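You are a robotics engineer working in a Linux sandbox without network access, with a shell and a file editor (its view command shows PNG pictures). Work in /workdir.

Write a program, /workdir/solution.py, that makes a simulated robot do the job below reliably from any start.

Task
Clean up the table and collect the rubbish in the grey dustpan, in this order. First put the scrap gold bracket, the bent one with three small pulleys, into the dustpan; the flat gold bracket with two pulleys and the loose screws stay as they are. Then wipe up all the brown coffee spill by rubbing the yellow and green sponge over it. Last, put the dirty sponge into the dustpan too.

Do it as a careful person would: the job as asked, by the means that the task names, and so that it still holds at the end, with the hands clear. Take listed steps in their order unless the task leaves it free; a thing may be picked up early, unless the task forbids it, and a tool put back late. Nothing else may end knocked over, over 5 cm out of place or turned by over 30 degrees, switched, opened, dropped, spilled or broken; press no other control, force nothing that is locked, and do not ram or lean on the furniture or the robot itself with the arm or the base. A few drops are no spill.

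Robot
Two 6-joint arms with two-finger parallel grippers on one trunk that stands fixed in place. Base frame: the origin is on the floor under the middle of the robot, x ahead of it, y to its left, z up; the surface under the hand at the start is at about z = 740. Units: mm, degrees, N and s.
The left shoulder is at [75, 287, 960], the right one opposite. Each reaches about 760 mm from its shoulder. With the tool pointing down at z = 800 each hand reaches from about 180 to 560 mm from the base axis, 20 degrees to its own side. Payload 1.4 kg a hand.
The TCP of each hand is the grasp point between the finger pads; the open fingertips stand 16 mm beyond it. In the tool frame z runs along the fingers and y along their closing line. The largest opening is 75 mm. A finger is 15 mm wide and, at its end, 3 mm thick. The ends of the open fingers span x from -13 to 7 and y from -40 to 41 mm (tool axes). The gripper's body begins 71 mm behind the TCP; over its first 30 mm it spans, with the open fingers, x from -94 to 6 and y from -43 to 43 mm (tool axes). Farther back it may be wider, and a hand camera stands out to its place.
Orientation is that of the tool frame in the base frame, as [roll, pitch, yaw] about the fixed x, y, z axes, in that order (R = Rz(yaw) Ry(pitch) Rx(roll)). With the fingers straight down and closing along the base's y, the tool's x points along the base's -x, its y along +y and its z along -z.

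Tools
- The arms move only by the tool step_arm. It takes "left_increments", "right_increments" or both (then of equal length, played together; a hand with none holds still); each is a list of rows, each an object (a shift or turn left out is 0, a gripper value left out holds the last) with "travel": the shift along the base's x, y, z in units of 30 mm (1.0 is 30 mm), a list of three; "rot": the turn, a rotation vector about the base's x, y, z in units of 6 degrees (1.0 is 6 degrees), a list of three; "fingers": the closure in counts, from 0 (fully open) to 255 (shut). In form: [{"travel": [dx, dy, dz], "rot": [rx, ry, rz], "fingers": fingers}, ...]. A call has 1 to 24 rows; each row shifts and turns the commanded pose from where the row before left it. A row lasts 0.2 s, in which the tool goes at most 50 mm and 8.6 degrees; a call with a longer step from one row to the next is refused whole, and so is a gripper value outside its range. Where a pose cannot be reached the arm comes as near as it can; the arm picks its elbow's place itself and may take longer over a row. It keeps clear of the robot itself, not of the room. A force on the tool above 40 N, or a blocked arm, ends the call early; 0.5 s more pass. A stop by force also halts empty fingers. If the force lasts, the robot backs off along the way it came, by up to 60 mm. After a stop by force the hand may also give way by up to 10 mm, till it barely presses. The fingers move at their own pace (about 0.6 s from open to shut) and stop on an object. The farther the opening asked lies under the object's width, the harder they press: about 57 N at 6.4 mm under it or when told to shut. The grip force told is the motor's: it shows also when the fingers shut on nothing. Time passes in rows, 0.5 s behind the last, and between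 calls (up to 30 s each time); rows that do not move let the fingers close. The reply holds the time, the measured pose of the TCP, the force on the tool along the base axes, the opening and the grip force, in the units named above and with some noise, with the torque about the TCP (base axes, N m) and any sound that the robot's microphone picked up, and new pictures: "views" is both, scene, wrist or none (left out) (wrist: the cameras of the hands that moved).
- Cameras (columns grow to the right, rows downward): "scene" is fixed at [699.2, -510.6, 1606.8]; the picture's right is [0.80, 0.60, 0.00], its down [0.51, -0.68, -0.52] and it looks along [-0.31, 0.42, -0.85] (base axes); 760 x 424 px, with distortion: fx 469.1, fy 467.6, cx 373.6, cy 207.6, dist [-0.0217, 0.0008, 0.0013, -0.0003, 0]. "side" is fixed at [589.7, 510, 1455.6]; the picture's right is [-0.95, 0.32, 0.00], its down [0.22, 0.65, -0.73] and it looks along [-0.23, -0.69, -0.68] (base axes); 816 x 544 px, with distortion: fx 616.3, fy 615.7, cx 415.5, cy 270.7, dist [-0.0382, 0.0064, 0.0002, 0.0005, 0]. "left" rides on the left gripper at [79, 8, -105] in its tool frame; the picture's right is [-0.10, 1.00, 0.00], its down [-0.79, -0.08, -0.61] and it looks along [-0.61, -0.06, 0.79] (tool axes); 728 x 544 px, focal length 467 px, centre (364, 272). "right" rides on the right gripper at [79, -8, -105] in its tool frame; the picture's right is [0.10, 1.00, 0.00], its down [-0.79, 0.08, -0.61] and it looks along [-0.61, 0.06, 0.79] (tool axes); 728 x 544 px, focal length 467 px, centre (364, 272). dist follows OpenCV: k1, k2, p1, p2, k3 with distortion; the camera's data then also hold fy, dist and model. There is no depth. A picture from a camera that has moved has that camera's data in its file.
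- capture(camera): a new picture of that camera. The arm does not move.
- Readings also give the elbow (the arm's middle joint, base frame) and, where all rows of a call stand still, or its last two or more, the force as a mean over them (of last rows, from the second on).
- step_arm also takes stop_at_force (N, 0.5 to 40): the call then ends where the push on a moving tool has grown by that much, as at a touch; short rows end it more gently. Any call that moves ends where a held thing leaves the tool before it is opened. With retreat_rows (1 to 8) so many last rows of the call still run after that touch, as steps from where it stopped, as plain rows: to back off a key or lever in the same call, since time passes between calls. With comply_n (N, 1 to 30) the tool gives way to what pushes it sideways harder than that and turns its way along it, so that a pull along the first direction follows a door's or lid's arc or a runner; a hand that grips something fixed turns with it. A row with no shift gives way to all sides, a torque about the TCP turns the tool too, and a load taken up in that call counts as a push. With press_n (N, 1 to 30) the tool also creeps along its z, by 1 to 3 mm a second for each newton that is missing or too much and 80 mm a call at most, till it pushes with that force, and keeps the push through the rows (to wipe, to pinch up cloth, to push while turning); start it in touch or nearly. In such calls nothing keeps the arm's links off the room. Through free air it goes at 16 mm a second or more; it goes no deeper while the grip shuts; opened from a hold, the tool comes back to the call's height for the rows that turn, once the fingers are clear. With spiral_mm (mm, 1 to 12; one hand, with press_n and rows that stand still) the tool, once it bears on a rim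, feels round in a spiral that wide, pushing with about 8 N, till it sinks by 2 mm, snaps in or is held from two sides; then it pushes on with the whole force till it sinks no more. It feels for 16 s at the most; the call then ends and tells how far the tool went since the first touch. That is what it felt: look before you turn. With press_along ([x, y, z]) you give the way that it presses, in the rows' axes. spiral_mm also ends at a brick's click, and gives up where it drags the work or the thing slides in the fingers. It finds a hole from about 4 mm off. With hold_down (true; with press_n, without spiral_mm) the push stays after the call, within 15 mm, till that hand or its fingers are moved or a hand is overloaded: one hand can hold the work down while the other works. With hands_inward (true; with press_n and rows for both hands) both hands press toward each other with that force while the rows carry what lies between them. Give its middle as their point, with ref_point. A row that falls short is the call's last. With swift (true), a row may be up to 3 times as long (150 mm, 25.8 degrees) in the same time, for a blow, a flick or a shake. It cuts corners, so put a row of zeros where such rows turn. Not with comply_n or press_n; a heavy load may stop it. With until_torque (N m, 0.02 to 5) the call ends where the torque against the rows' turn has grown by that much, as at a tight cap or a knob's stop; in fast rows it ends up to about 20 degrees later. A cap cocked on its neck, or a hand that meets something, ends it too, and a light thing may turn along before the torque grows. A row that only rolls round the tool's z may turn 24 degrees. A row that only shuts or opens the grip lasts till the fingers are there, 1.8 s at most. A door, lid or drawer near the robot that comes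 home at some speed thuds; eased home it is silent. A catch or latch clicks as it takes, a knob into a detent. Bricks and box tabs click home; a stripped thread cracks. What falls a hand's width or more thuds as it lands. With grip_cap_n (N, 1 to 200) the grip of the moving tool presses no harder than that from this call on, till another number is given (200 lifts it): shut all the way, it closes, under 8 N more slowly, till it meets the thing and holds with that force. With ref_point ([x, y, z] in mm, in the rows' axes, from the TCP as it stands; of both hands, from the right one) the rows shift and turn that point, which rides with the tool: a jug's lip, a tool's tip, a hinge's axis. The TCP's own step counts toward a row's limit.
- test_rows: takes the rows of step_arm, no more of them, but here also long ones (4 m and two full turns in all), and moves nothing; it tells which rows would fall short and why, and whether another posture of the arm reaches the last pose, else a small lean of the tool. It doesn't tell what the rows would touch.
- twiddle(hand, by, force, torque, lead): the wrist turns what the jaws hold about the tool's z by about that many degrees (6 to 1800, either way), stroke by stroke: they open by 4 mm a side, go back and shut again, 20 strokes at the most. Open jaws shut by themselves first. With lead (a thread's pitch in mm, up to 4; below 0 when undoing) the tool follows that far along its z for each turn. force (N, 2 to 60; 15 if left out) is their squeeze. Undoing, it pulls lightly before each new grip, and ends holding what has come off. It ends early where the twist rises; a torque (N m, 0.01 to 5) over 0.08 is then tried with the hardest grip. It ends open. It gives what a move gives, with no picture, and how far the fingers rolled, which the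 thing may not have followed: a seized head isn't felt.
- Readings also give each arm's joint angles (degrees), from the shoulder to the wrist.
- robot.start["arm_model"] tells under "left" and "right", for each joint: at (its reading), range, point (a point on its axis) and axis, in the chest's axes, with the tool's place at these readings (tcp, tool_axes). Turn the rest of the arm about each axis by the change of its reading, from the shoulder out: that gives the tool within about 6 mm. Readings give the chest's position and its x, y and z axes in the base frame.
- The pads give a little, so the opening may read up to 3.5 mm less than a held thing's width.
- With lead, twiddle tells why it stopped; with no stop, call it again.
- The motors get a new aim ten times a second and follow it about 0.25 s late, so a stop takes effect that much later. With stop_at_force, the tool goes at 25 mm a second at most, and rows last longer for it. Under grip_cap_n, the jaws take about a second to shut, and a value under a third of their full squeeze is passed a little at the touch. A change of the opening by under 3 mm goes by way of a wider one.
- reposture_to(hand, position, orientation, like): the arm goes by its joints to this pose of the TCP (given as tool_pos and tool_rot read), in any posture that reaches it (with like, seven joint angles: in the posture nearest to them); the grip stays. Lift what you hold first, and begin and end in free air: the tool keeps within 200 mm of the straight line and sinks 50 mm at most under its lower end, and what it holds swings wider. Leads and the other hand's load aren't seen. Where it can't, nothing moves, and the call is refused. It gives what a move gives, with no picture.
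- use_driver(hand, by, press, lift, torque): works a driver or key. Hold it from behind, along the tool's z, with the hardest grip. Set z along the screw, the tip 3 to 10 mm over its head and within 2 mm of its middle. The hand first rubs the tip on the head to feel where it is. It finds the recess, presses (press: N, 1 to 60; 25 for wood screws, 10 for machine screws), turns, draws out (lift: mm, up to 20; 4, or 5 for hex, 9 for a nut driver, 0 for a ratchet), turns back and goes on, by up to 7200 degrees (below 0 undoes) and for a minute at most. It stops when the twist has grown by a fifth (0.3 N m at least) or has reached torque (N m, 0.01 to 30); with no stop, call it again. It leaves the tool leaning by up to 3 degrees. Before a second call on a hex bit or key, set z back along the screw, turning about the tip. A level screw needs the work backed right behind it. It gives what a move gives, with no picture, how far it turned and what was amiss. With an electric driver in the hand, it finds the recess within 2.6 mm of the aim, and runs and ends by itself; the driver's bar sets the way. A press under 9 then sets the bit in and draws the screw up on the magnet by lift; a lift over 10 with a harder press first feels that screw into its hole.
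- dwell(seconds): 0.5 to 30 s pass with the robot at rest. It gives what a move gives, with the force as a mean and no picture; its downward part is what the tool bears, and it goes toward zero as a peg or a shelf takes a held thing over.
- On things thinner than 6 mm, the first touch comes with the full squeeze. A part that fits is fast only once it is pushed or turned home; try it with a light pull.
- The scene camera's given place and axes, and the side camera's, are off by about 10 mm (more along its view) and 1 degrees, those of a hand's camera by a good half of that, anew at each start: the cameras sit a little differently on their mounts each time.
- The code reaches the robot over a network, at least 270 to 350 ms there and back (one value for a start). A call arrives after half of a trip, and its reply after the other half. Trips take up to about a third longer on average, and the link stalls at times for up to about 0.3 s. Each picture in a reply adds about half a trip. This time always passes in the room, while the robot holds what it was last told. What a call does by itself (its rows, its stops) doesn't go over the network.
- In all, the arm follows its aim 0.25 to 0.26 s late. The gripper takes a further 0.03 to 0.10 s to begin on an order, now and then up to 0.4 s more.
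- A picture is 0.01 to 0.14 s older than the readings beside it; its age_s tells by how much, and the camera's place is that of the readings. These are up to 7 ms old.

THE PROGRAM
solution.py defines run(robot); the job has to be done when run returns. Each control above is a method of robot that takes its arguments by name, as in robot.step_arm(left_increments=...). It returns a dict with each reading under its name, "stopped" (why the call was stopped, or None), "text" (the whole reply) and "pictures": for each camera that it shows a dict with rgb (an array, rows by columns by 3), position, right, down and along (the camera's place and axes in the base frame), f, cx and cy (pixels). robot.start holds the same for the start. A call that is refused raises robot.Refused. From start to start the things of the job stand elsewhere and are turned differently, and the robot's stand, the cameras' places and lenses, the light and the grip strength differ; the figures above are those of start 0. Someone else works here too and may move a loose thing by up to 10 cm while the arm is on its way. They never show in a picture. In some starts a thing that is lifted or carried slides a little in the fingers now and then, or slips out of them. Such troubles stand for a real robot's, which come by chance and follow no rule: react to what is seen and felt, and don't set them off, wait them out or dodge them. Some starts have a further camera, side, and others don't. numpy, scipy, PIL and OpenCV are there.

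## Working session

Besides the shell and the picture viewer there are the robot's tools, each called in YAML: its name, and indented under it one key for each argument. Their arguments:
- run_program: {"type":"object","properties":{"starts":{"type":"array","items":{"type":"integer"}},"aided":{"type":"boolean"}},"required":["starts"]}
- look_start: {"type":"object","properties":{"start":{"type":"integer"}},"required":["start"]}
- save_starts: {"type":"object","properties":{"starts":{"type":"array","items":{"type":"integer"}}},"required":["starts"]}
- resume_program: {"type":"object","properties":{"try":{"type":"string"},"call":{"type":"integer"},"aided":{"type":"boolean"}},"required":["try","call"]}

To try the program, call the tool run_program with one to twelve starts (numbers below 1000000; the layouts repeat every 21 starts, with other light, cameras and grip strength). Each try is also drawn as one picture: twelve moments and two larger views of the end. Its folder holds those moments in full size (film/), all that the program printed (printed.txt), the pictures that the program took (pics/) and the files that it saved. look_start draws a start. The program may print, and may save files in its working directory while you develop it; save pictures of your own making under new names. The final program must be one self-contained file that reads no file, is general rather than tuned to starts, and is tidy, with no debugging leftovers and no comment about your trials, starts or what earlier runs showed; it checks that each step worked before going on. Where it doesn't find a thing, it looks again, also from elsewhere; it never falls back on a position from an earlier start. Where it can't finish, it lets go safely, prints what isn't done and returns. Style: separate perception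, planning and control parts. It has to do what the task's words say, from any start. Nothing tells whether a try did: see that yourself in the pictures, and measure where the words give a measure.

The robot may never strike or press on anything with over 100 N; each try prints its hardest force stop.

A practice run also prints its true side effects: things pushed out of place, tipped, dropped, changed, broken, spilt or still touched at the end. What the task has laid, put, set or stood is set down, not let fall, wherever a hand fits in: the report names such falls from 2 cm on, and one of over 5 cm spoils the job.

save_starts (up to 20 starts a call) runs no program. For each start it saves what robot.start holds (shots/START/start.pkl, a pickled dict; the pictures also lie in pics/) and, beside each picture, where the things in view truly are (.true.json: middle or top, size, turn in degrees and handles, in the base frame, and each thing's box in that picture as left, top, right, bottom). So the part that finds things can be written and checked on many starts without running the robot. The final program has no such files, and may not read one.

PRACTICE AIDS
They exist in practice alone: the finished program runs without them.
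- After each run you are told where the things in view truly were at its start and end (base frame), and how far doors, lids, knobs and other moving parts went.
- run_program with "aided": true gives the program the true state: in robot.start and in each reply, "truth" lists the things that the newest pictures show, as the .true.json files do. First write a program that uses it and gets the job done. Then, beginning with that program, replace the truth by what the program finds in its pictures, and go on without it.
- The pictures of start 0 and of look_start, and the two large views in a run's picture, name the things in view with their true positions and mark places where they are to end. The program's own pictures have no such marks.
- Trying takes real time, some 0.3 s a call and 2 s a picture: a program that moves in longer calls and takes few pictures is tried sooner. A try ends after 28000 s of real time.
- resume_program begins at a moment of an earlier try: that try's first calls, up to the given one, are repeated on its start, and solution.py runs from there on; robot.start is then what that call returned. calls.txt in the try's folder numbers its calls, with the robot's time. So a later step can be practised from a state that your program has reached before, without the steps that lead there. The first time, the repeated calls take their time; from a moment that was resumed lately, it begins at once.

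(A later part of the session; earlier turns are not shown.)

run_program:
  starts: [156,157,158,159,160,161,162,163,164,165,166,167]

```text
start 156: the program ran to its end; ended at 342 s after 205 calls; force stops 0; side effects: none; picture: runs/078_start156/film.png
truly, at the start (base frame, mm): three pulley bracket middle [590.0, -138.0, 753.0], turned -112.0 degrees; dustpan middle [434.0, -361.0, 772.0], turned 89.0 degrees; sponge middle [504.0, 225.0, 756.0]; dial cord pulley middle [620.0, 72.0, 749.0], turned to -0.0 degrees (shut 0.0, open 360.0); two pulley bracket middle [630.0, 60.0, 746.0], turned -90.0 degrees; dial pointer carriage middle [638.0, 29.0, 747.0], turned -86.0 degrees; dial cord pulley middle [649.0, 51.0, 749.0], turned to -0.0 degrees (shut 0.0, open 360.0); cross screwdriver middle [605.0, 310.0, 755.0], turned -82.0 degrees; dial cord pulley middle [583.0, -132.0, 756.0], turned to -0.0 degrees (shut 0.0, open 360.0); 12.8 mm crowned washer middle [661.0, -2.0, 740.0], turned -73.0 degrees; dial cord pulley middle [600.0, -119.0, 744.0], turned to 0.0 degrees (shut 0.0, open 360.0)
truly, at the end (base frame, mm): three pulley bracket middle [490.0, -310.0, 757.0], turned -174.0 degrees; dustpan middle [434.0, -361.0, 772.0], turned 89.0 degrees; sponge middle [397.0, -311.0, 760.0]; dial cord pulley middle [493.0, -302.0, 760.0], turned to -1.2 degrees (shut 0.0, open 360.0); dial cord pulley middle [496.0, -311.0, 751.0], turned to -0.0 degrees (shut 0.0, open 360.0); dial cord pulley middle [512.0, -310.0, 748.0], turned to 0.0 degrees (shut 0.0, open 360.0); parts scale tare button middle [414.0, 595.0, 759.0], slid to -0.0 (shut 0.0, open 2.0); cross screwdriver middle [605.0, 310.0, 755.0], turned -82.0 degrees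; sorting tray middle [628.0, -385.0, 750.0], turned -90.0 degrees; parts scale middle [500.0, 650.0, 749.0], turned -90.0 degrees
truly, parts that move: dial cord pulley turns from 0 (shut) to 360 (open) degrees: -0 at the start, -0 to -0 on the way, -0 at the end; dial cord pulley turns from 0 (shut) to 360 (open) degrees: -0 at the start, -0 to -0 on the way, -0 at the end; dial cord pulley turns from 0 (shut) to 360 (open) degrees: -0 at the start, -0 to -0 on the way, -0 at the end; dial cord pulley turns from 0 (shut) to 360 (open) degrees: 0 at the start, 0 to 0 on the way, 0 at the end; dial cord pulley turns from 0 (shut) to 360 (open) degrees: -0 at the start, -0 to -0 on the way, -0 at the end; parts scale tare button slides from 0 (shut) to 2 (open) mm: -0 at the start, -0 to -0 on the way, -0 at the end; dial cord pulley turns from 0 (shut) to 360 (open) degrees: -0 at the start, -0 to -0 on the way, -0 at the end; dial cord pulley turns from 0 (shut) to 360 (open) degrees: -5.8 at the start, -5.8 to -5.8 on the way, -5.8 at the end
Done: the bracket and the sponge lie in the dustpan and the coffee is wiped up.

start 157: the program ran to its end; ended at 321 s after 202 calls; force stops 0; side effects: none; picture: runs/078_start157/film.png
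truly, at the start (base frame, mm): three pulley bracket middle [643.0, -216.0, 753.0], turned 153.0 degrees; dustpan middle [426.0, -273.0, 772.0], turned 91.0 degrees; sponge middle [466.0, 157.0, 756.0]; dial cord pulley middle [620.0, 72.0, 749.0], turned to -0.0 degrees (shut 0.0, open 360.0); dial cord pulley middle [649.0, -210.0, 756.0], turned to -0.0 degrees (shut 0.0, open 360.0); two pulley bracket middle [630.0, 60.0, 746.0], turned -90.0 degrees; 13 mm flat washer middle [623.0, -21.0, 740.0], turned -39.0 degrees; dial pointer carriage middle [638.0, 29.0, 747.0], turned -86.0 degrees; sorting tray middle [628.0, -385.0, 750.0], turned -90.0 degrees
truly, at the end (base frame, mm): three pulley bracket middle [484.0, -234.0, 757.0], turned 119.0 degrees; dustpan middle [427.0, -273.0, 772.0], turned 91.0 degrees; sponge middle [408.0, -230.0, 760.0]; dial cord pulley middle [493.0, -233.0, 760.0], turned to 253.7 degrees (shut 0.0, open 360.0); dial cord pulley middle [493.0, -254.0, 748.0], turned to -0.3 degrees (shut 0.0, open 360.0); parts scale tare button middle [414.0, 595.0, 759.0], slid to -0.0 (shut 0.0, open 2.0); cross screwdriver middle [605.0, 310.0, 755.0], turned -82.0 degrees; sorting tray middle [628.0, -385.0, 750.0], turned -90.0 degrees; parts scale middle [500.0, 650.0, 749.0], turned -90.0 degrees
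truly, parts that move: dial cord pulley turns from 0 (shut) to 360 (open) degrees: -0 at the start, -0 to -0 on the way, -0 at the end; dial cord pulley turns from 0 (shut) to 360 (open) degrees: -0 at the start, -0 to -0 on the way, -0 at the end; dial cord pulley turns from 0 (shut) to 360 (open) degrees: -0 at the start, -0 to -0 on the way, -0 at the end; dial cord pulley turns from 0 (shut) to 360 (open) degrees: -0 at the start, -0 to -0 on the way, -0 at the end; parts scale tare button slides from 0 (shut) to 2 (open) mm: -0 at the start, -0 to -0 on the way, -0 at the end; dial cord pulley turns from 0 (shut) to 360 (open) degrees: -0 at the start, -0 to -0 on the way, -0 at the end; dial cord pulley turns from 0 (shut) to 360 (open) degrees: 0 at the start, 0 to 0 on the way, 0 at the end; dial cord pulley turns from 0 (shut) to 360 (open) degrees: 32.3 at the start, 32.3 to 32.3 on the way, 32.3 at the end
Done: the bracket and the sponge lie in the dustpan and the coffee is wiped up.

start 158: the program ran to its end; ended at 340 s after 202 calls; force stops 0; side effects: none; picture: runs/078_start158/film.png
truly, at the start (base frame, mm): three pulley bracket middle [538.0, -91.0, 753.0], turned -156.0 degrees; dustpan middle [373.0, -377.0, 772.0], turned 83.0 degrees; sponge middle [406.0, 307.0, 756.0]; dial cord pulley middle [537.0, -82.0, 756.0], turned to -0.0 degrees (shut 0.0, open 360.0); dial cord pulley middle [570.0, 122.0, 749.0], turned to -0.0 degrees (shut 0.0, open 360.0); 7 mm pan head screw middle [542.0, 27.0, 742.0], turned -39.0 degrees; 8 mm pan head screw middle [556.0, 53.0, 746.0], turned 52.0 degrees; dial cord pulley middle [544.0, -90.0, 747.0], turned to -0.0 degrees (shut 0.0, open 360.0); two pulley bracket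 middle [579.0, 110.0, 746.0], turned -90.0 degrees; dial pointer carriage middle [588.0, 79.0, 747.0], turned -86.0 degrees; dial cord pulley middle [558.0, -84.0, 744.0], turned to 0.0 degrees (shut 0.0, open 360.0); 13 mm flat washer middle [573.0, 29.0, 740.0], turned -39.0 degrees; dial cord pulley middle [599.0, 101.0, 749.0], turned to -0.0 degrees (shut 0.0, open 360.0); 12.8 mm crowned washer middle [611.0, 48.0, 740.0], turned -73.0 degrees; snapped dial cord middle [597.0, -46.0, 751.0]; cross screwdriver middle [555.0, 360.0, 755.0], turned -82.0 degrees
truly, at the end (base frame, mm): three pulley bracket middle [323.0, -329.0, 757.0], turned 131.0 degrees; dustpan middle [373.0, -377.0, 772.0], turned 83.0 degrees; sponge middle [426.0, -335.0, 760.0]; dial cord pulley middle [331.0, -326.0, 760.0], turned to 46.1 degrees (shut 0.0, open 360.0); dial cord pulley middle [326.0, -334.0, 751.0], turned to 0.0 degrees (shut 0.0, open 360.0); dial cord pulley middle [336.0, -347.0, 748.0], turned to -0.7 degrees (shut 0.0, open 360.0); cross screwdriver middle [555.0, 360.0, 755.0], turned -82.0 degrees; sorting tray middle [578.0, -335.0, 750.0], turned -90.0 degrees; pliers middle [622.0, 403.0, 748.0], turned 105.0 degrees; dial cord pulley middle [570.0, 122.0, 749.0], turned to -0.0 degrees (shut 0.0, open 360.0); two pulley bracket middle [579.0, 110.0, 746.0], turned -90.0 degrees; receiver band knob middle [688.0, 346.0, 790.0], turned to 0.0 degrees (shut 0.0, open 120.0); 5 mm pan head screw middle [554.0, 59.0, 742.0], turned -162.0 degrees; 7 mm pan head screw middle [549.0, 53.0, 742.0], turned 179.0 degrees; dial cord pulley middle [599.0, 101.0, 749.0], turned to -0.0 degrees (shut 0.0, open 360.0)
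truly, parts that move: dial cord pulley turns from 0 (shut) to 360 (open) degrees: -0 at the start, -0 to -0 on the way, -0 at the end; dial cord pulley turns from 0 (shut) to 360 (open) degrees: -0 at the start, -0 to -0 on the way, -0 at the end; dial cord pulley turns from 0 (shut) to 360 (open) degrees: -0 at the start, -0 to -0 on the way, -0 at the end; dial cord pulley turns from 0 (shut) to 360 (open) degrees: 0 at the start, 0 to 0 on the way, 0 at the end; dial cord pulley turns from 0 (shut) to 360 (open) degrees: -0 at the start, -0 to -0 on the way, -0 at the end; dial cord pulley turns from 0 (shut) to 360 (open) degrees: -0 at the start, -0 to 46.1 on the way, 46.1 at the end; receiver band knob turns from 0 (shut) to 120 (open) degrees: 0 at the start, 0 to 0 on the way, 0 at the end; dial cord pulley turns from 0 (shut) to 360 (open) degrees: 16.2 at the start, 16.2 to 16.2 on the way, 16.2 at the end
Done: the bracket and the sponge lie in the dustpan and the coffee is wiped up.

start 159: the program ran to its end; ended at 337 s after 204 calls; force stops 0; side effects: none; picture: runs/078_start159/film.png
truly, at the start (base frame, mm): three pulley bracket middle [613.0, -81.0, 753.0], turned -81.0 degrees; dustpan middle [409.0, -422.0, 772.0], turned 89.0 degrees; sponge middle [468.0, 269.0, 756.0]; dial cord pulley middle [604.0, -79.0, 756.0], turned to -0.0 degrees (shut 0.0, open 360.0); dial cord pulley middle [611.0, -60.0, 744.0], turned to 0.0 degrees (shut 0.0, open 360.0); dial cord pulley middle [620.0, 172.0, 749.0], turned to -0.0 degrees (shut 0.0, open 360.0); two pulley bracket middle [630.0, 160.0, 746.0], turned -90.0 degrees; dial pointer carriage middle [638.0, 129.0, 747.0], turned -86.0 degrees; dial cord pulley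 middle [650.0, 151.0, 749.0], turned to -0.0 degrees (shut 0.0, open 360.0); snapped dial cord middle [647.0, 4.0, 751.0]; 12.8 mm crowned washer middle [661.0, 98.0, 740.0], turned -73.0 degrees; sorting tray middle [628.0, -285.0, 750.0], turned -90.0 degrees; 12.8 mm crowned washer middle [664.0, 46.0, 740.0], turned -56.0 degrees; dial cord spring middle [664.0, 23.0, 742.0], turned -19.0 degrees
truly, at the end (base frame, mm): three pulley bracket middle [351.0, -383.0, 757.0], turned 130.0 degrees; dustpan middle [411.0, -423.0, 772.0], turned 89.0 degrees; sponge middle [459.0, -379.0, 760.0]; dial cord pulley middle [359.0, -380.0, 760.0], turned to 32.3 degrees (shut 0.0, open 360.0); dial cord pulley middle [353.0, -388.0, 751.0], turned to 0.0 degrees (shut 0.0, open 360.0); dial cord pulley middle [363.0, -401.0, 748.0], turned to -1.4 degrees (shut 0.0, open 360.0); cross screwdriver middle [605.0, 410.0, 755.0], turned -82.0 degrees; sorting tray middle [628.0, -285.0, 750.0], turned -90.0 degrees; dial cord pulley middle [620.0, 172.0, 749.0], turned to -0.0 degrees (shut 0.0, open 360.0); two pulley bracket middle [630.0, 160.0, 746.0], turned -90.0 degrees; 7 mm pan head screw middle [599.0, 103.0, 742.0], turned 179.0 degrees
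truly, parts that move: dial cord pulley turns from 0 (shut) to 360 (open) degrees: -0 at the start, -0 to -0 on the way, -0 at the end; dial cord pulley turns from 0 (shut) to 360 (open) degrees: 0 at the start, 0 to 0 on the way, 0 at the end; dial cord pulley turns from 0 (shut) to 360 (open) degrees: -0 at the start, -0 to -0 on the way, -0 at the end; dial cord pulley turns from 0 (shut) to 360 (open) degrees: -0 at the start, -0 to -0 on the way, -0 at the end; dial cord pulley turns from 0 (shut) to 360 (open) degrees: -0 at the start, -0 to -0 on the way, -0 at the end; dial cord pulley turns from 0 (shut) to 360 (open) degrees: -0 at the start, -0 to -0 on the way, -0 at the end; dial cord pulley turns from 0 (shut) to 360 (open) degrees: 29.1 at the start, 29.1 to 31.6 on the way, 31.6 at the end; dial cord pulley turns from 0 (shut) to 360 (open) degrees: 0 at the start, 0 to 0 on the way, 0 at the end
Done: the bracket and the sponge lie in the dustpan and the coffee is wiped up.

start 160: the program ran to its end; ended at 347 s after 217 calls; force stops 0; side effects: none; picture: runs/078_start160/film.png
truly, at the start (base frame, mm): three pulley bracket middle [604.0, -140.0, 753.0], turned 94.0 degrees; dustpan middle [445.0, -232.0, 772.0], turned -90.0 degrees; sponge middle [428.0, 301.0, 756.0]; dial cord pulley middle [620.0, 122.0, 749.0], turned to -0.0 degrees (shut 0.0, open 360.0)
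truly, at the end (base frame, mm): three pulley bracket middle [359.0, -333.0, 757.0], turned -62.0 degrees; dustpan middle [426.0, -287.0, 772.0], turned -88.0 degrees; sponge middle [451.0, -327.0, 760.0]; dial cord pulley middle [350.0, -334.0, 760.0], turned to -0.7 degrees (shut 0.0, open 360.0); dial cord pulley middle [357.0, -327.0, 751.0], turned to 0.2 degrees (shut 0.0, open 360.0); dial cord pulley middle [350.0, -313.0, 748.0], turned to 0.7 degrees (shut 0.0, open 360.0); cross screwdriver middle [605.0, 360.0, 755.0], turned -82.0 degrees; sorting tray middle [628.0, -335.0, 750.0], turned -90.0 degrees
truly, parts that move: dial cord pulley turns from 0 (shut) to 360 (open) degrees: -0 at the start, -0.7 to -0 on the way, -0.7 at the end; dial cord pulley turns from 0 (shut) to 360 (open) degrees: 0 at the start, 0 to 0 on the way, 0 at the end; dial cord pulley turns from 0 (shut) to 360 (open) degrees: -0 at the start, -0 to -0 on the way, -0 at the end; dial cord pulley turns from 0 (shut) to 360 (open) degrees: -0 at the start, -0 to -0 on the way, -0 at the end; dial cord pulley turns from 0 (shut) to 360 (open) degrees: -0 at the start, -0 to -0 on the way, -0 at the end; dial cord pulley turns from 0 (shut) to 360 (open) degrees: -0 at the start, -0 to -0 on the way, -0 at the end; dial cord pulley turns from 0 (shut) to 360 (open) degrees: -0.8 at the start, -0.8 to -0.8 on the way, -0.8 at the end; dial cord pulley turns from 0 (shut) to 360 (open) degrees: -0 at the start, -0 to -0 on the way, -0 at the end
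Done: the bracket and the sponge lie in the dustpan and the coffee is wiped up.

start 161: the program ran to its end; ended at 349 s after 211 calls; force stops 0; side effects: none; picture: runs/078_start161/film.png
truly, at the start (base frame, mm): three pulley bracket middle [614.0, -187.0, 753.0], turned -80.0 degrees; dustpan middle [445.0, -282.0, 772.0], turned -90.0 degrees; sponge middle [467.0, 212.0, 756.0]; dial cord pulley middle [605.0, -186.0, 756.0], turned to -0.0 degrees (shut 0.0, open 360.0); dial cord pulley middle [612.0, -166.0, 744.0], turned to 0.0 degrees (shut 0.0, open 360.0); dial cord pulley middle [620.0, 72.0, 749.0], turned to -0.0 degrees (shut 0.0, open 360.0); snapped dial cord middle [647.0, -96.0, 751.0]; two pulley bracket middle [630.0, 60.0, 746.0], turned -90.0 degrees; 13 mm flat washer middle [623.0, -21.0, 740.0], turned -39.0 degrees; dial pointer carriage middle [638.0, 29.0, 747.0], turned -86.0 degrees
truly, at the end (base frame, mm): three pulley bracket middle [468.0, -274.0, 757.0], turned -57.0 degrees; dustpan middle [433.0, -222.0, 772.0], turned -94.0 degrees; sponge middle [386.0, -266.0, 760.0]; dial cord pulley middle [460.0, -276.0, 760.0], turned to -0.8 degrees (shut 0.0, open 360.0); dial cord pulley middle [466.0, -269.0, 751.0], turned to 0.4 degrees (shut 0.0, open 360.0); dial cord pulley middle [458.0, -255.0, 748.0], turned to 0.8 degrees (shut 0.0, open 360.0); parts scale tare button middle [414.0, 595.0, 759.0], slid to -0.0 (shut 0.0, open 2.0); cross screwdriver middle [605.0, 310.0, 755.0], turned -82.0 degrees; sorting tray middle [628.0, -385.0, 750.0], turned -90.0 degrees; parts scale middle [500.0, 650.0, 749.0], turned -90.0 degrees; pliers middle [672.0, 353.0, 748.0], turned 105.0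 degrees
truly, parts that move: dial cord pulley turns from 0 (shut) to 360 (open) degrees: -0 at the start, -0 to -0 on the way, -0 at the end; dial cord pulley turns from 0 (shut) to 360 (open) degrees: 0 at the start, 0 to 0 on the way, 0 at the end; dial cord pulley turns from 0 (shut) to 360 (open) degrees: -0 at the start, -0 to -0 on the way, -0 at the end; dial cord pulley turns from 0 (shut) to 360 (open) degrees: -0 at the start, -0 to -0 on the way, -0 at the end; dial cord pulley turns from 0 (shut) to 360 (open) degrees: -0 at the start, -0.8 to -0 on the way, -0.8 at the end; parts scale tare button slides from 0 (shut) to 2 (open) mm: -0 at the start, -0 to -0 on the way, -0 at the end; dial cord pulley turns from 0 (shut) to 360 (open) degrees: -0 at the start, -0 to -0 on the way, -0 at the end; dial cord pulley turns from 0 (shut) to 360 (open) degrees: -0.1 at the start, -0.1 to -0.1 on the way, -0.1 at the end
Done: the bracket and the sponge lie in the dustpan and the coffee is wiped up.

start 162: the program ran to its end; ended at 339 s after 202 calls; force stops 0; side effects: none; picture: runs/078_start162/film.png
truly, at the start (base frame, mm): three pulley bracket middle [568.0, -143.0, 753.0], turned -123.0 degrees; dustpan middle [373.0, -339.0, 772.0], turned 98.0 degrees; sponge middle [480.0, 141.0, 756.0]; dial cord pulley middle [563.0, -136.0, 756.0], turned to -0.0 degrees (shut 0.0, open 360.0); 8 mm pan head screw middle [556.0, 53.0, 746.0], turned 52.0 degrees; dial cord pulley middle [570.0, 122.0, 749.0], turned to -0.0 degrees (shut 0.0, open 360.0); sorting tray middle [578.0, -335.0, 750.0], turned -90.0 degrees; 13 mm flat washer middle [573.0, 29.0, 740.0], turned -39.0 degrees; two pulley bracket middle [580.0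, 110.0, 746.0], turned -90.0 degrees; dial cord pulley middle [581.0, -126.0, 744.0], turned to 0.0 degrees (shut 0.0, open 360.0); dial pointer carriage middle [588.0, 79.0, 747.0], turned -86.0 degrees; dial cord pulley middle [600.0, 101.0, 749.0], turned to -0.0 degrees (shut 0.0, open 360.0); snapped dial cord middle [597.0, -46.0, 751.0]; 12.8 mm crowned washer middle [611.0, 48.0, 740.0], turned -73.0 degrees; 12.8 mm crowned washer middle [614.0, -4.0, 740.0], turned -56.0 degrees; dial cord spring middle [614.0, -27.0, 742.0], turned -19.0 degrees
truly, at the end (base frame, mm): three pulley bracket middle [414.0, -290.0, 757.0], turned -171.0 degrees; dustpan middle [373.0, -339.0, 772.0], turned 98.0 degrees; sponge middle [326.0, -301.0, 760.0]; dial cord pulley middle [416.0, -282.0, 760.0], turned to 1.2 degrees (shut 0.0, open 360.0); dial cord pulley middle [420.0, -291.0, 751.0], turned to 0.1 degrees (shut 0.0, open 360.0); dial cord pulley middle [436.0, -288.0, 748.0], turned to 0.0 degrees (shut 0.0, open 360.0); cross screwdriver middle [555.0, 360.0, 755.0], turned -82.0 degrees; sorting tray middle [578.0, -335.0, 750.0], turned -90.0 degrees; parts scale tare button middle [364.0, 645.0, 759.0], slid to -0.0 (shut 0.0, open 2.0); pliers middle [622.0, 403.0, 748.0], turned 105.0 degrees; dial cord pulley middle [570.0, 122.0, 749.0], turned to -0.0 degrees (shut 0.0, open 360.0); two pulley bracket middle [580.0, 110.0, 746.0], turned -90.0 degrees; receiver band knob middle [688.0, 346.0, 790.0], turned to 0.0 degrees (shut 0.0, open 120.0); 5 mm pan head screw middle [554.0, 59.0, 742.0], turned -162.0 degrees; 7 mm pan head screw middle [549.0, 53.0, 742.0], turned 179.0 degrees; dial cord pulley middle [600.0, 101.0, 749.0], turned to -0.0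 degrees (shut 0.0, open 360.0)
truly, parts that move: dial cord pulley turns from 0 (shut) to 360 (open) degrees: -0 at the start, -0 to -0 on the way, -0 at the end; dial cord pulley turns from 0 (shut) to 360 (open) degrees: -0 at the start, -0 to -0 on the way, -0 at the end; dial cord pulley turns from 0 (shut) to 360 (open) degrees: 0 at the start, 0 to 0 on the way, 0 at the end; dial cord pulley turns from 0 (shut) to 360 (open) degrees: -0 at the start, -0 to -0 on the way, -0 at the end; dial cord pulley turns from 0 (shut) to 360 (open) degrees: -0 at the start, -0 to -0 on the way, -0 at the end; parts scale tare button slides from 0 (shut) to 2 (open) mm: -0 at the start, -0 to -0 on the way, -0 at the end; dial cord pulley turns from 0 (shut) to 360 (open) degrees: -0 at the start, -0 to -0 on the way, -0 at the end; receiver band knob turns from 0 (shut) to 120 (open) degrees: 0 at the start, 0 to 0 on the way, 0 at the end
Done: the bracket and the sponge lie in the dustpan and the coffee is wiped up.

start 163: the program ran to its end; ended at 344 s after 213 calls; force stops 0; side effects: none; picture: runs/078_start163/film.png
truly, at the start (base frame, mm): three pulley bracket middle [615.0, -150.0, 753.0], turned 36.0 degrees; dustpan middle [445.0, -232.0, 772.0], turned -90.0 degrees; sponge middle [450.0, 152.0, 756.0]; 8 mm pan head screw middle [606.0, 53.0, 746.0], turned 52.0 degrees; 12.2 mm crowned washer middle [607.0, 52.0, 743.0], turned -19.0 degrees; dial cord pulley middle [620.0, 122.0, 749.0], turned to -0.0 degrees (shut 0.0, open 360.0); 7 mm pan head screw middle [604.0, 36.0, 742.0], turned 114.0 degrees; two pulley bracket middle [630.0, 110.0, 746.0], turned -90.0 degrees; 13 mm flat washer middle [623.0, 29.0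, 740.0], turned -39.0 degrees; 6 mm pan head screw middle [633.0, 59.0, 742.0], turned -179.0 degrees; dial pointer carriage middle [638.0, 79.0, 747.0], turned -86.0 degrees; 7 mm pan head screw middle [637.0, 62.0, 742.0], turned 6.0 degrees; dial cord pulley middle [650.0, 101.0, 749.0], turned to -0.0 degrees (shut 0.0, open 360.0); 5.5 mm hex nut middle [642.0, 62.0, 741.0], turned -86.0 degrees; 7 mm pan head screw middle [627.0, -5.0, 742.0], turned 147.0 degrees; 7 mm pan head screw middle [635.0, 12.0, 742.0], turned 1.0 degrees
truly, at the end (base frame, mm): three pulley bracket middle [491.0, -267.0, 757.0], turned -51.0 degrees; dustpan middle [445.0, -232.0, 772.0], turned -90.0 degrees; sponge middle [418.0, -271.0, 760.0]; dial cord pulley middle [483.0, -270.0, 760.0], turned to 48.0 degrees (shut 0.0, open 360.0); dial cord pulley middle [480.0, -249.0, 748.0], turned to -0.3 degrees (shut 0.0, open 360.0); dial cord pulley middle [489.0, -262.0, 751.0], turned to 0.1 degrees (shut 0.0, open 360.0); cross screwdriver middle [605.0, 360.0, 755.0], turned -82.0 degrees; sorting tray middle [628.0, -335.0, 750.0], turned -90.0 degrees
truly, parts that move: dial cord pulley turns from 0 (shut) to 360 (open) degrees: -0 at the start, -0 to -0 on the way, -0 at the end; dial cord pulley turns from 0 (shut) to 360 (open) degrees: -0 at the start, -0 to -0 on the way, -0 at the end; dial cord pulley turns from 0 (shut) to 360 (open) degrees: -0 at the start, -0 to -0 on the way, -0 at the end; dial cord pulley turns from 0 (shut) to 360 (open) degrees: -0 at the start, -0 to -0 on the way, -0 at the end; dial cord pulley turns from 0 (shut) to 360 (open) degrees: 0 at the start, 0 to 0 on the way, 0 at the end; dial cord pulley turns from 0 (shut) to 360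 (open) degrees: -0 at the start, -0 to -0 on the way, -0 at the end; dial cord pulley turns from 0 (shut) to 360 (open) degrees: 48.4 at the start, 48.4 to 48.5 on the way, 48.5 at the end; dial cord pulley turns from 0 (shut) to 360 (open) degrees: -0 at the start, -0 to -0 on the way, -0 at the end
Done: the bracket and the sponge lie in the dustpan and the coffee is wiped up.

start 164: the program ran to its end; ended at 332 s after 203 calls; force stops 0; side effects: none; picture: runs/078_start164/film.png
truly, at the start (base frame, mm): three pulley bracket middle [621.0, -182.0, 753.0], turned 11.0 degrees; dustpan middle [445.0, -232.0, 772.0], turned -90.0 degrees; sponge middle [380.0, 150.0, 756.0]; dial cord pulley middle [600.0, -184.0, 744.0], turned to 0.0 degrees (shut 0.0, open 360.0); dial cord pulley middle [620.0, -191.0, 756.0], turned to -0.0 degrees (shut 0.0, open 360.0); dial cord pulley middle [615.0, -182.0, 747.0], turned to -0.0 degrees (shut 0.0, open 360.0); sorting tray middle [628.0, -335.0, 750.0], turned -90.0 degrees; 8 mm pan head screw middle [606.0, 53.0, 746.0], turned 52.0 degrees; snapped dial cord middle [647.0, -46.0, 751.0]; 12.2 mm crowned washer middle [607.0, 52.0, 743.0], turned -19.0 degrees; split washer middle [629.0, -16.0, 740.0], turned -28.0 degrees; dial cord pulley middle [620.0, 122.0, 749.0], turned to -0.0 degrees (shut 0.0, open 360.0)
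truly, at the end (base frame, mm): three pulley bracket middle [500.0, -267.0, 757.0], turned 87.0 degrees; dustpan middle [445.0, -232.0, 772.0], turned -90.0 degrees; sponge middle [417.0, -270.0, 760.0]; dial cord pulley middle [497.0, -288.0, 748.0], turned to 0.7 degrees (shut 0.0, open 360.0); dial cord pulley middle [508.0, -270.0, 760.0], turned to 63.5 degrees (shut 0.0, open 360.0); cross screwdriver middle [605.0, 360.0, 755.0], turned -82.0 degrees; sorting tray middle [628.0, -335.0, 750.0], turned -90.0 degrees
truly, parts that move: dial cord pulley turns from 0 (shut) to 360 (open) degrees: 0 at the start, 0 to 0 on the way, 0 at the end; dial cord pulley turns from 0 (shut) to 360 (open) degrees: -0 at the start, -0 to -0 on the way, -0 at the end; dial cord pulley turns from 0 (shut) to 360 (open) degrees: -0 at the start, -0 to -0 on the way, -0 at the end; dial cord pulley turns from 0 (shut) to 360 (open) degrees: -0 at the start, -0 to -0 on the way, -0 at the end; dial cord pulley turns from 0 (shut) to 360 (open) degrees: -0 at the start, -0 to 63.5 on the way, 63.5 at the end; dial cord pulley turns from 0 (shut) to 360 (open) degrees: -0 at the start, -0 to -0 on the way, -0 at the end; dial cord pulley turns from 0 (shut) to 360 (open) degrees: 14.3 at the start, 14.3 to 14.3 on the way, 14.3 at the end; dial cord pulley turns from 0 (shut) to 360 (open) degrees: -0 at the start, -0 to -0 on the way, -0 at the end
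Done: the bracket and the sponge lie in the dustpan and the coffee is wiped up.

start 165: the program ran to its end; ended at 340 s after 204 calls; force stops 0; side effects: none; picture: runs/078_start165/film.png
truly, at the start (base frame, mm): three pulley bracket middle [693.0, -156.0, 753.0], turned -35.0 degrees; dustpan middle [445.0, -232.0, 772.0], turned -90.0 degrees; sponge middle [374.0, 170.0, 756.0]; sorting tray middle [628.0, -335.0, 750.0], turned -90.0 degrees; 5 mm pan head screw middle [592.0, 39.0, 742.0], turned 93.0 degrees; 7 mm pan head screw middle [592.0, 27.0, 742.0], turned -39.0 degrees; 7 mm pan head screw middle [598.0, 28.0, 742.0], turned -36.0 degrees; 8 mm pan head screw middle [606.0, 53.0, 746.0], turned 52.0 degrees; 12.2 mm crowned washer middle [607.0, 52.0, 743.0], turned -19.0 degrees; 5 mm pan head screw middle [603.0, 31.0, 742.0], turned 174.0 degrees; 7 mm pan head screw middle [604.0, 37.0, 742.0], turned 114.0 degrees; dial cord pulley middle [686.0, -161.0, 756.0], turned to -0.0 degrees (shut 0.0, open 360.0); 5 mm pan head screw middle [604.0, 25.0, 742.0], turned 119.0 degrees; dial cord pulley middle [676.0, -142.0, 744.0], turned to 0.0 degrees (shut 0.0, open 360.0); 6 mm pan head screw middle [646.0, -59.0, 742.0], turned -158.0 degrees; snapped dial cord middle [647.0, -46.0, 751.0]
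truly, at the end (base frame, mm): three pulley bracket middle [509.0, -258.0, 757.0], turned 29.0 degrees; dustpan middle [447.0, -233.0, 772.0], turned -90.0 degrees; sponge middle [413.0, -270.0, 760.0]; dial cord pulley middle [489.0, -267.0, 748.0], turned to 0.0 degrees (shut 0.0, open 360.0); dial cord pulley middle [510.0, -267.0, 760.0], turned to -7.7 degrees (shut 0.0, open 360.0); dial cord pulley middle [503.0, -260.0, 751.0], turned to 0.1 degrees (shut 0.0, open 360.0); cross screwdriver middle [605.0, 360.0, 755.0], turned -82.0 degrees; sorting tray middle [628.0, -335.0, 750.0], turned -90.0 degrees
truly, parts that move: dial cord pulley turns from 0 (shut) to 360 (open) degrees: -0 at the start, -0 to -0 on the way, -0 at the end; dial cord pulley turns from 0 (shut) to 360 (open) degrees: 0 at the start, 0 to 0 on the way, 0 at the end; dial cord pulley turns from 0 (shut) to 360 (open) degrees: -0 at the start, -7.7 to -0 on the way, -7.7 at the end; dial cord pulley turns from 0 (shut) to 360 (open) degrees: -0 at the start, -0 to -0 on the way, -0 at the end; dial cord pulley turns from 0 (shut) to 360 (open) degrees: -0.1 at the start, -0.2 to -0.1 on the way, -0.2 at the end; dial cord pulley turns from 0 (shut) to 360 (open) degrees: -0 at the start, -0 to -0 on the way, -0 at the end; dial cord pulley turns from 0 (shut) to 360 (open) degrees: 0 at the start, 0 to 0 on the way, 0 at the end; dial cord pulley turns from 0 (shut) to 360 (open) degrees: -0.2 at the start, -0.2 to -0.2 on the way, -0.2 at the end
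Done: the bracket and the sponge lie in the dustpan and the coffee is wiped up.

start 166: the program ran to its end; ended at 288 s after 168 calls; force stops 0; side effects: none; picture: runs/078_start166/film.png
truly, at the start (base frame, mm): three pulley bracket middle [602.0, -179.0, 753.0], turned 77.0 degrees; dustpan middle [395.0, -232.0, 772.0], turned -90.0 degrees; sponge middle [346.0, 137.0, 756.0]; 8 mm pan head screw middle [556.0, 53.0, 746.0], turned 52.0 degrees; dial cord pulley middle [570.0, 122.0, 749.0], turned to -0.0 degrees (shut 0.0, open 360.0); 13 mm flat washer middle [573.0, 29.0, 740.0], turned -39.0 degrees; two pulley bracket middle [580.0, 110.0, 746.0], turned -90.0 degrees; dial pointer carriage middle [588.0, 79.0, 747.0], turned -86.0 degrees; dial cord pulley middle [600.0, 101.0, 749.0], turned to -0.0 degrees (shut 0.0, open 360.0); snapped dial cord middle [597.0, -46.0, 751.0]; 12.8 mm crowned washer middle [611.0, 48.0, 740.0], turned -73.0 degrees; pulled tuning knob middle [580.0, -600.0, 749.0], turned -90.0 degrees; 12.8 mm crowned washer middle [614.0, -4.0, 740.0], turned -56.0 degrees; sorting tray middle [578.0, -335.0, 750.0], turned -90.0 degrees; dial cord spring middle [614.0, -27.0, 742.0], turned -19.0 degrees; pulled tone knob middle [565.0, -655.0, 749.0], turned -10.0 degrees
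truly, at the end (base frame, mm): three pulley bracket middle [446.0, -275.0, 757.0], turned 90.0 degrees; dustpan middle [395.0, -232.0, 772.0], turned -90.0 degrees; sponge middle [365.0, -274.0, 760.0]; dial cord pulley middle [454.0, -278.0, 760.0], turned to 18.0 degrees (shut 0.0, open 360.0); dial cord pulley middle [444.0, -297.0, 748.0], turned to 0.0 degrees (shut 0.0, open 360.0); dial cord pulley middle [445.0, -281.0, 751.0], turned to -0.0 degrees (shut 0.0, open 360.0); cross screwdriver middle [555.0, 360.0, 755.0], turned -82.0 degrees; sorting tray middle [578.0, -335.0, 750.0], turned -90.0 degrees; parts scale tare button middle [364.0, 645.0, 759.0], slid to -0.0 (shut 0.0, open 2.0); pliers middle [622.0, 403.0, 748.0], turned 105.0 degrees; dial cord pulley middle [570.0, 122.0, 749.0], turned to -0.0 degrees (shut 0.0, open 360.0); receiver power button middle [652.0, 455.0, 790.0], slid to -0.0 (shut 0.0, open 2.0); two pulley bracket middle [580.0, 110.0, 746.0], turned -90.0 degrees; receiver band knob middle [688.0, 346.0, 790.0], turned to 0.0 degrees (shut 0.0, open 120.0); 5 mm pan head screw middle [554.0, 59.0, 742.0], turned -162.0 degrees
truly, parts that move: dial cord pulley turns from 0 (shut) to 360 (open) degrees: -0 at the start, -0 to -0 on the way, -0 at the end; dial cord pulley turns from 0 (shut) to 360 (open) degrees: -0 at the start, -0 to -0 on the way, -0 at the end; dial cord pulley turns from 0 (shut) to 360 (open) degrees: 0 at the start, 0 to 0 on the way, 0 at the end; dial cord pulley turns from 0 (shut) to 360 (open) degrees: -0 at the start, -0 to -0 on the way, -0 at the end; dial cord pulley turns from 0 (shut) to 360 (open) degrees: -0 at the start, -0 to -0 on the way, -0 at the end; dial cord pulley turns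 from 0 (shut) to 360 (open) degrees: -0 at the start, -0 to -0 on the way, -0 at the end; parts scale tare button slides from 0 (shut) to 2 (open) mm: -0 at the start, -0 to -0 on the way, -0 at the end; receiver power button slides from 0 (shut) to 2 (open) mm: -0 at the start, -0 to -0 on the way, -0 at the end
Done: the bracket and the sponge lie in the dustpan and the coffee is wiped up.

start 167: the program ran to its end; ended at 346 s after 204 calls; force stops 0; side effects: none; picture: runs/078_start167/film.png
truly, at the start (base frame, mm): three pulley bracket middle [660.0, -177.0, 753.0], turned 29.0 degrees; dustpan middle [426.0, -257.0, 772.0], turned -83.0 degrees; sponge middle [484.0, 272.0, 756.0]; dial cord pulley middle [640.0, -186.0, 744.0], turned to 0.0 degrees (shut 0.0, open 360.0); dial cord pulley middle [620.0, 122.0, 749.0], turned to -0.0 degrees (shut 0.0, open 360.0); dial cord pulley middle [661.0, -186.0, 756.0], turned to -0.0 degrees (shut 0.0, open 360.0); 13 mm flat washer middle [623.0, 29.0, 740.0], turned -39.0 degrees; two pulley bracket middle [629.0, 110.0, 746.0], turned -90.0 degrees
truly, at the end (base frame, mm): three pulley bracket middle [376.0, -302.0, 757.0], turned -84.0 degrees; dustpan middle [426.0, -257.0, 772.0], turned -83.0 degrees; sponge middle [471.0, -289.0, 760.0]; dial cord pulley middle [368.0, -300.0, 760.0], turned to -18.7 degrees (shut 0.0, open 360.0); dial cord pulley middle [377.0, -296.0, 751.0], turned to 0.1 degrees (shut 0.0, open 360.0); dial cord pulley middle [376.0, -281.0, 748.0], turned to -0.1 degrees (shut 0.0, open 360.0); cross screwdriver middle [605.0, 360.0, 755.0], turned -82.0 degrees; parts scale tare button middle [414.0, 645.0, 759.0], slid to -0.0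 (shut 0.0, open 2.0); sorting tray middle [628.0, -335.0, 750.0], turned -90.0 degrees
truly, parts that move: dial cord pulley turns from 0 (shut) to 360 (open) degrees: 0 at the start, 0 to 0 on the way, 0 at the end; dial cord pulley turns from 0 (shut) to 360 (open) degrees: -0 at the start, -0 to -0 on the way, -0 at the end; dial cord pulley turns from 0 (shut) to 360 (open) degrees: -0 at the start, -0 to -0 on the way, -0 at the end; dial cord pulley turns from 0 (shut) to 360 (open) degrees: -0 at the start, -0 to -0 on the way, -0 at the end; dial cord pulley turns from 0 (shut) to 360 (open) degrees: -0 at the start, -18.7 to -0 on the way, -18.7 at the end; parts scale tare button slides from 0 (shut) to 2 (open) mm: -0 at the start, -0 to -0 on the way, -0 at the end; dial cord pulley turns from 0 (shut) to 360 (open) degrees: -0 at the start, -0 to -0 on the way, -0 at the end; dial cord pulley turns from 0 (shut) to 360 (open) degrees: -6.1 at the start, -6.1 to -6.1 on the way, -6.1 at the end
Done: the bracket and the sponge lie in the dustpan and the coffee is wiped up.
```

```bash
cd /workdir; cat > dev/ends2.py <<'E'
import sys,glob,cv2,numpy as np
run=sys.argv[1]; T=[]
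for d in sorted(glob.glob(f'/workdir/runs/{run}_start*')):
    b=cv2.resize(cv2.imread(sorted(glob.glob(d+'/film/*.png'))[-1])[20:380],(480,270)); cv2.putText(b,d.split('_start')[1]+' end',(4,18),0,0.6,(0,255,255),2); T.append(b)
for s in sys.argv[2:]:
    d=f'/workdir/runs/{run}_start{s}'
    fs=sorted(glob.glob(d+'/pics/*_scene.png')); late=[f for f in fs if int(f.split('/')[-1][:3])>20][0]
    for f in (fs[0],late):
        b=cv2.resize(cv2.imread(f),(480,270)); cv2.putText(b,s+' '+f.split('/')[-1],(4,18),0,0.6,(0,255,255),2); T.append(b)
while len(T)%4: T.append(T[0]*0)
cv2.imwrite('/workdir/dev/pics/a.png',np.vstack([np.hstack(T[i:i+4]) for i in range(0,len(T),4)]))
E
python dev/ends2.py 078 160 161
```

```text
(no output)
```

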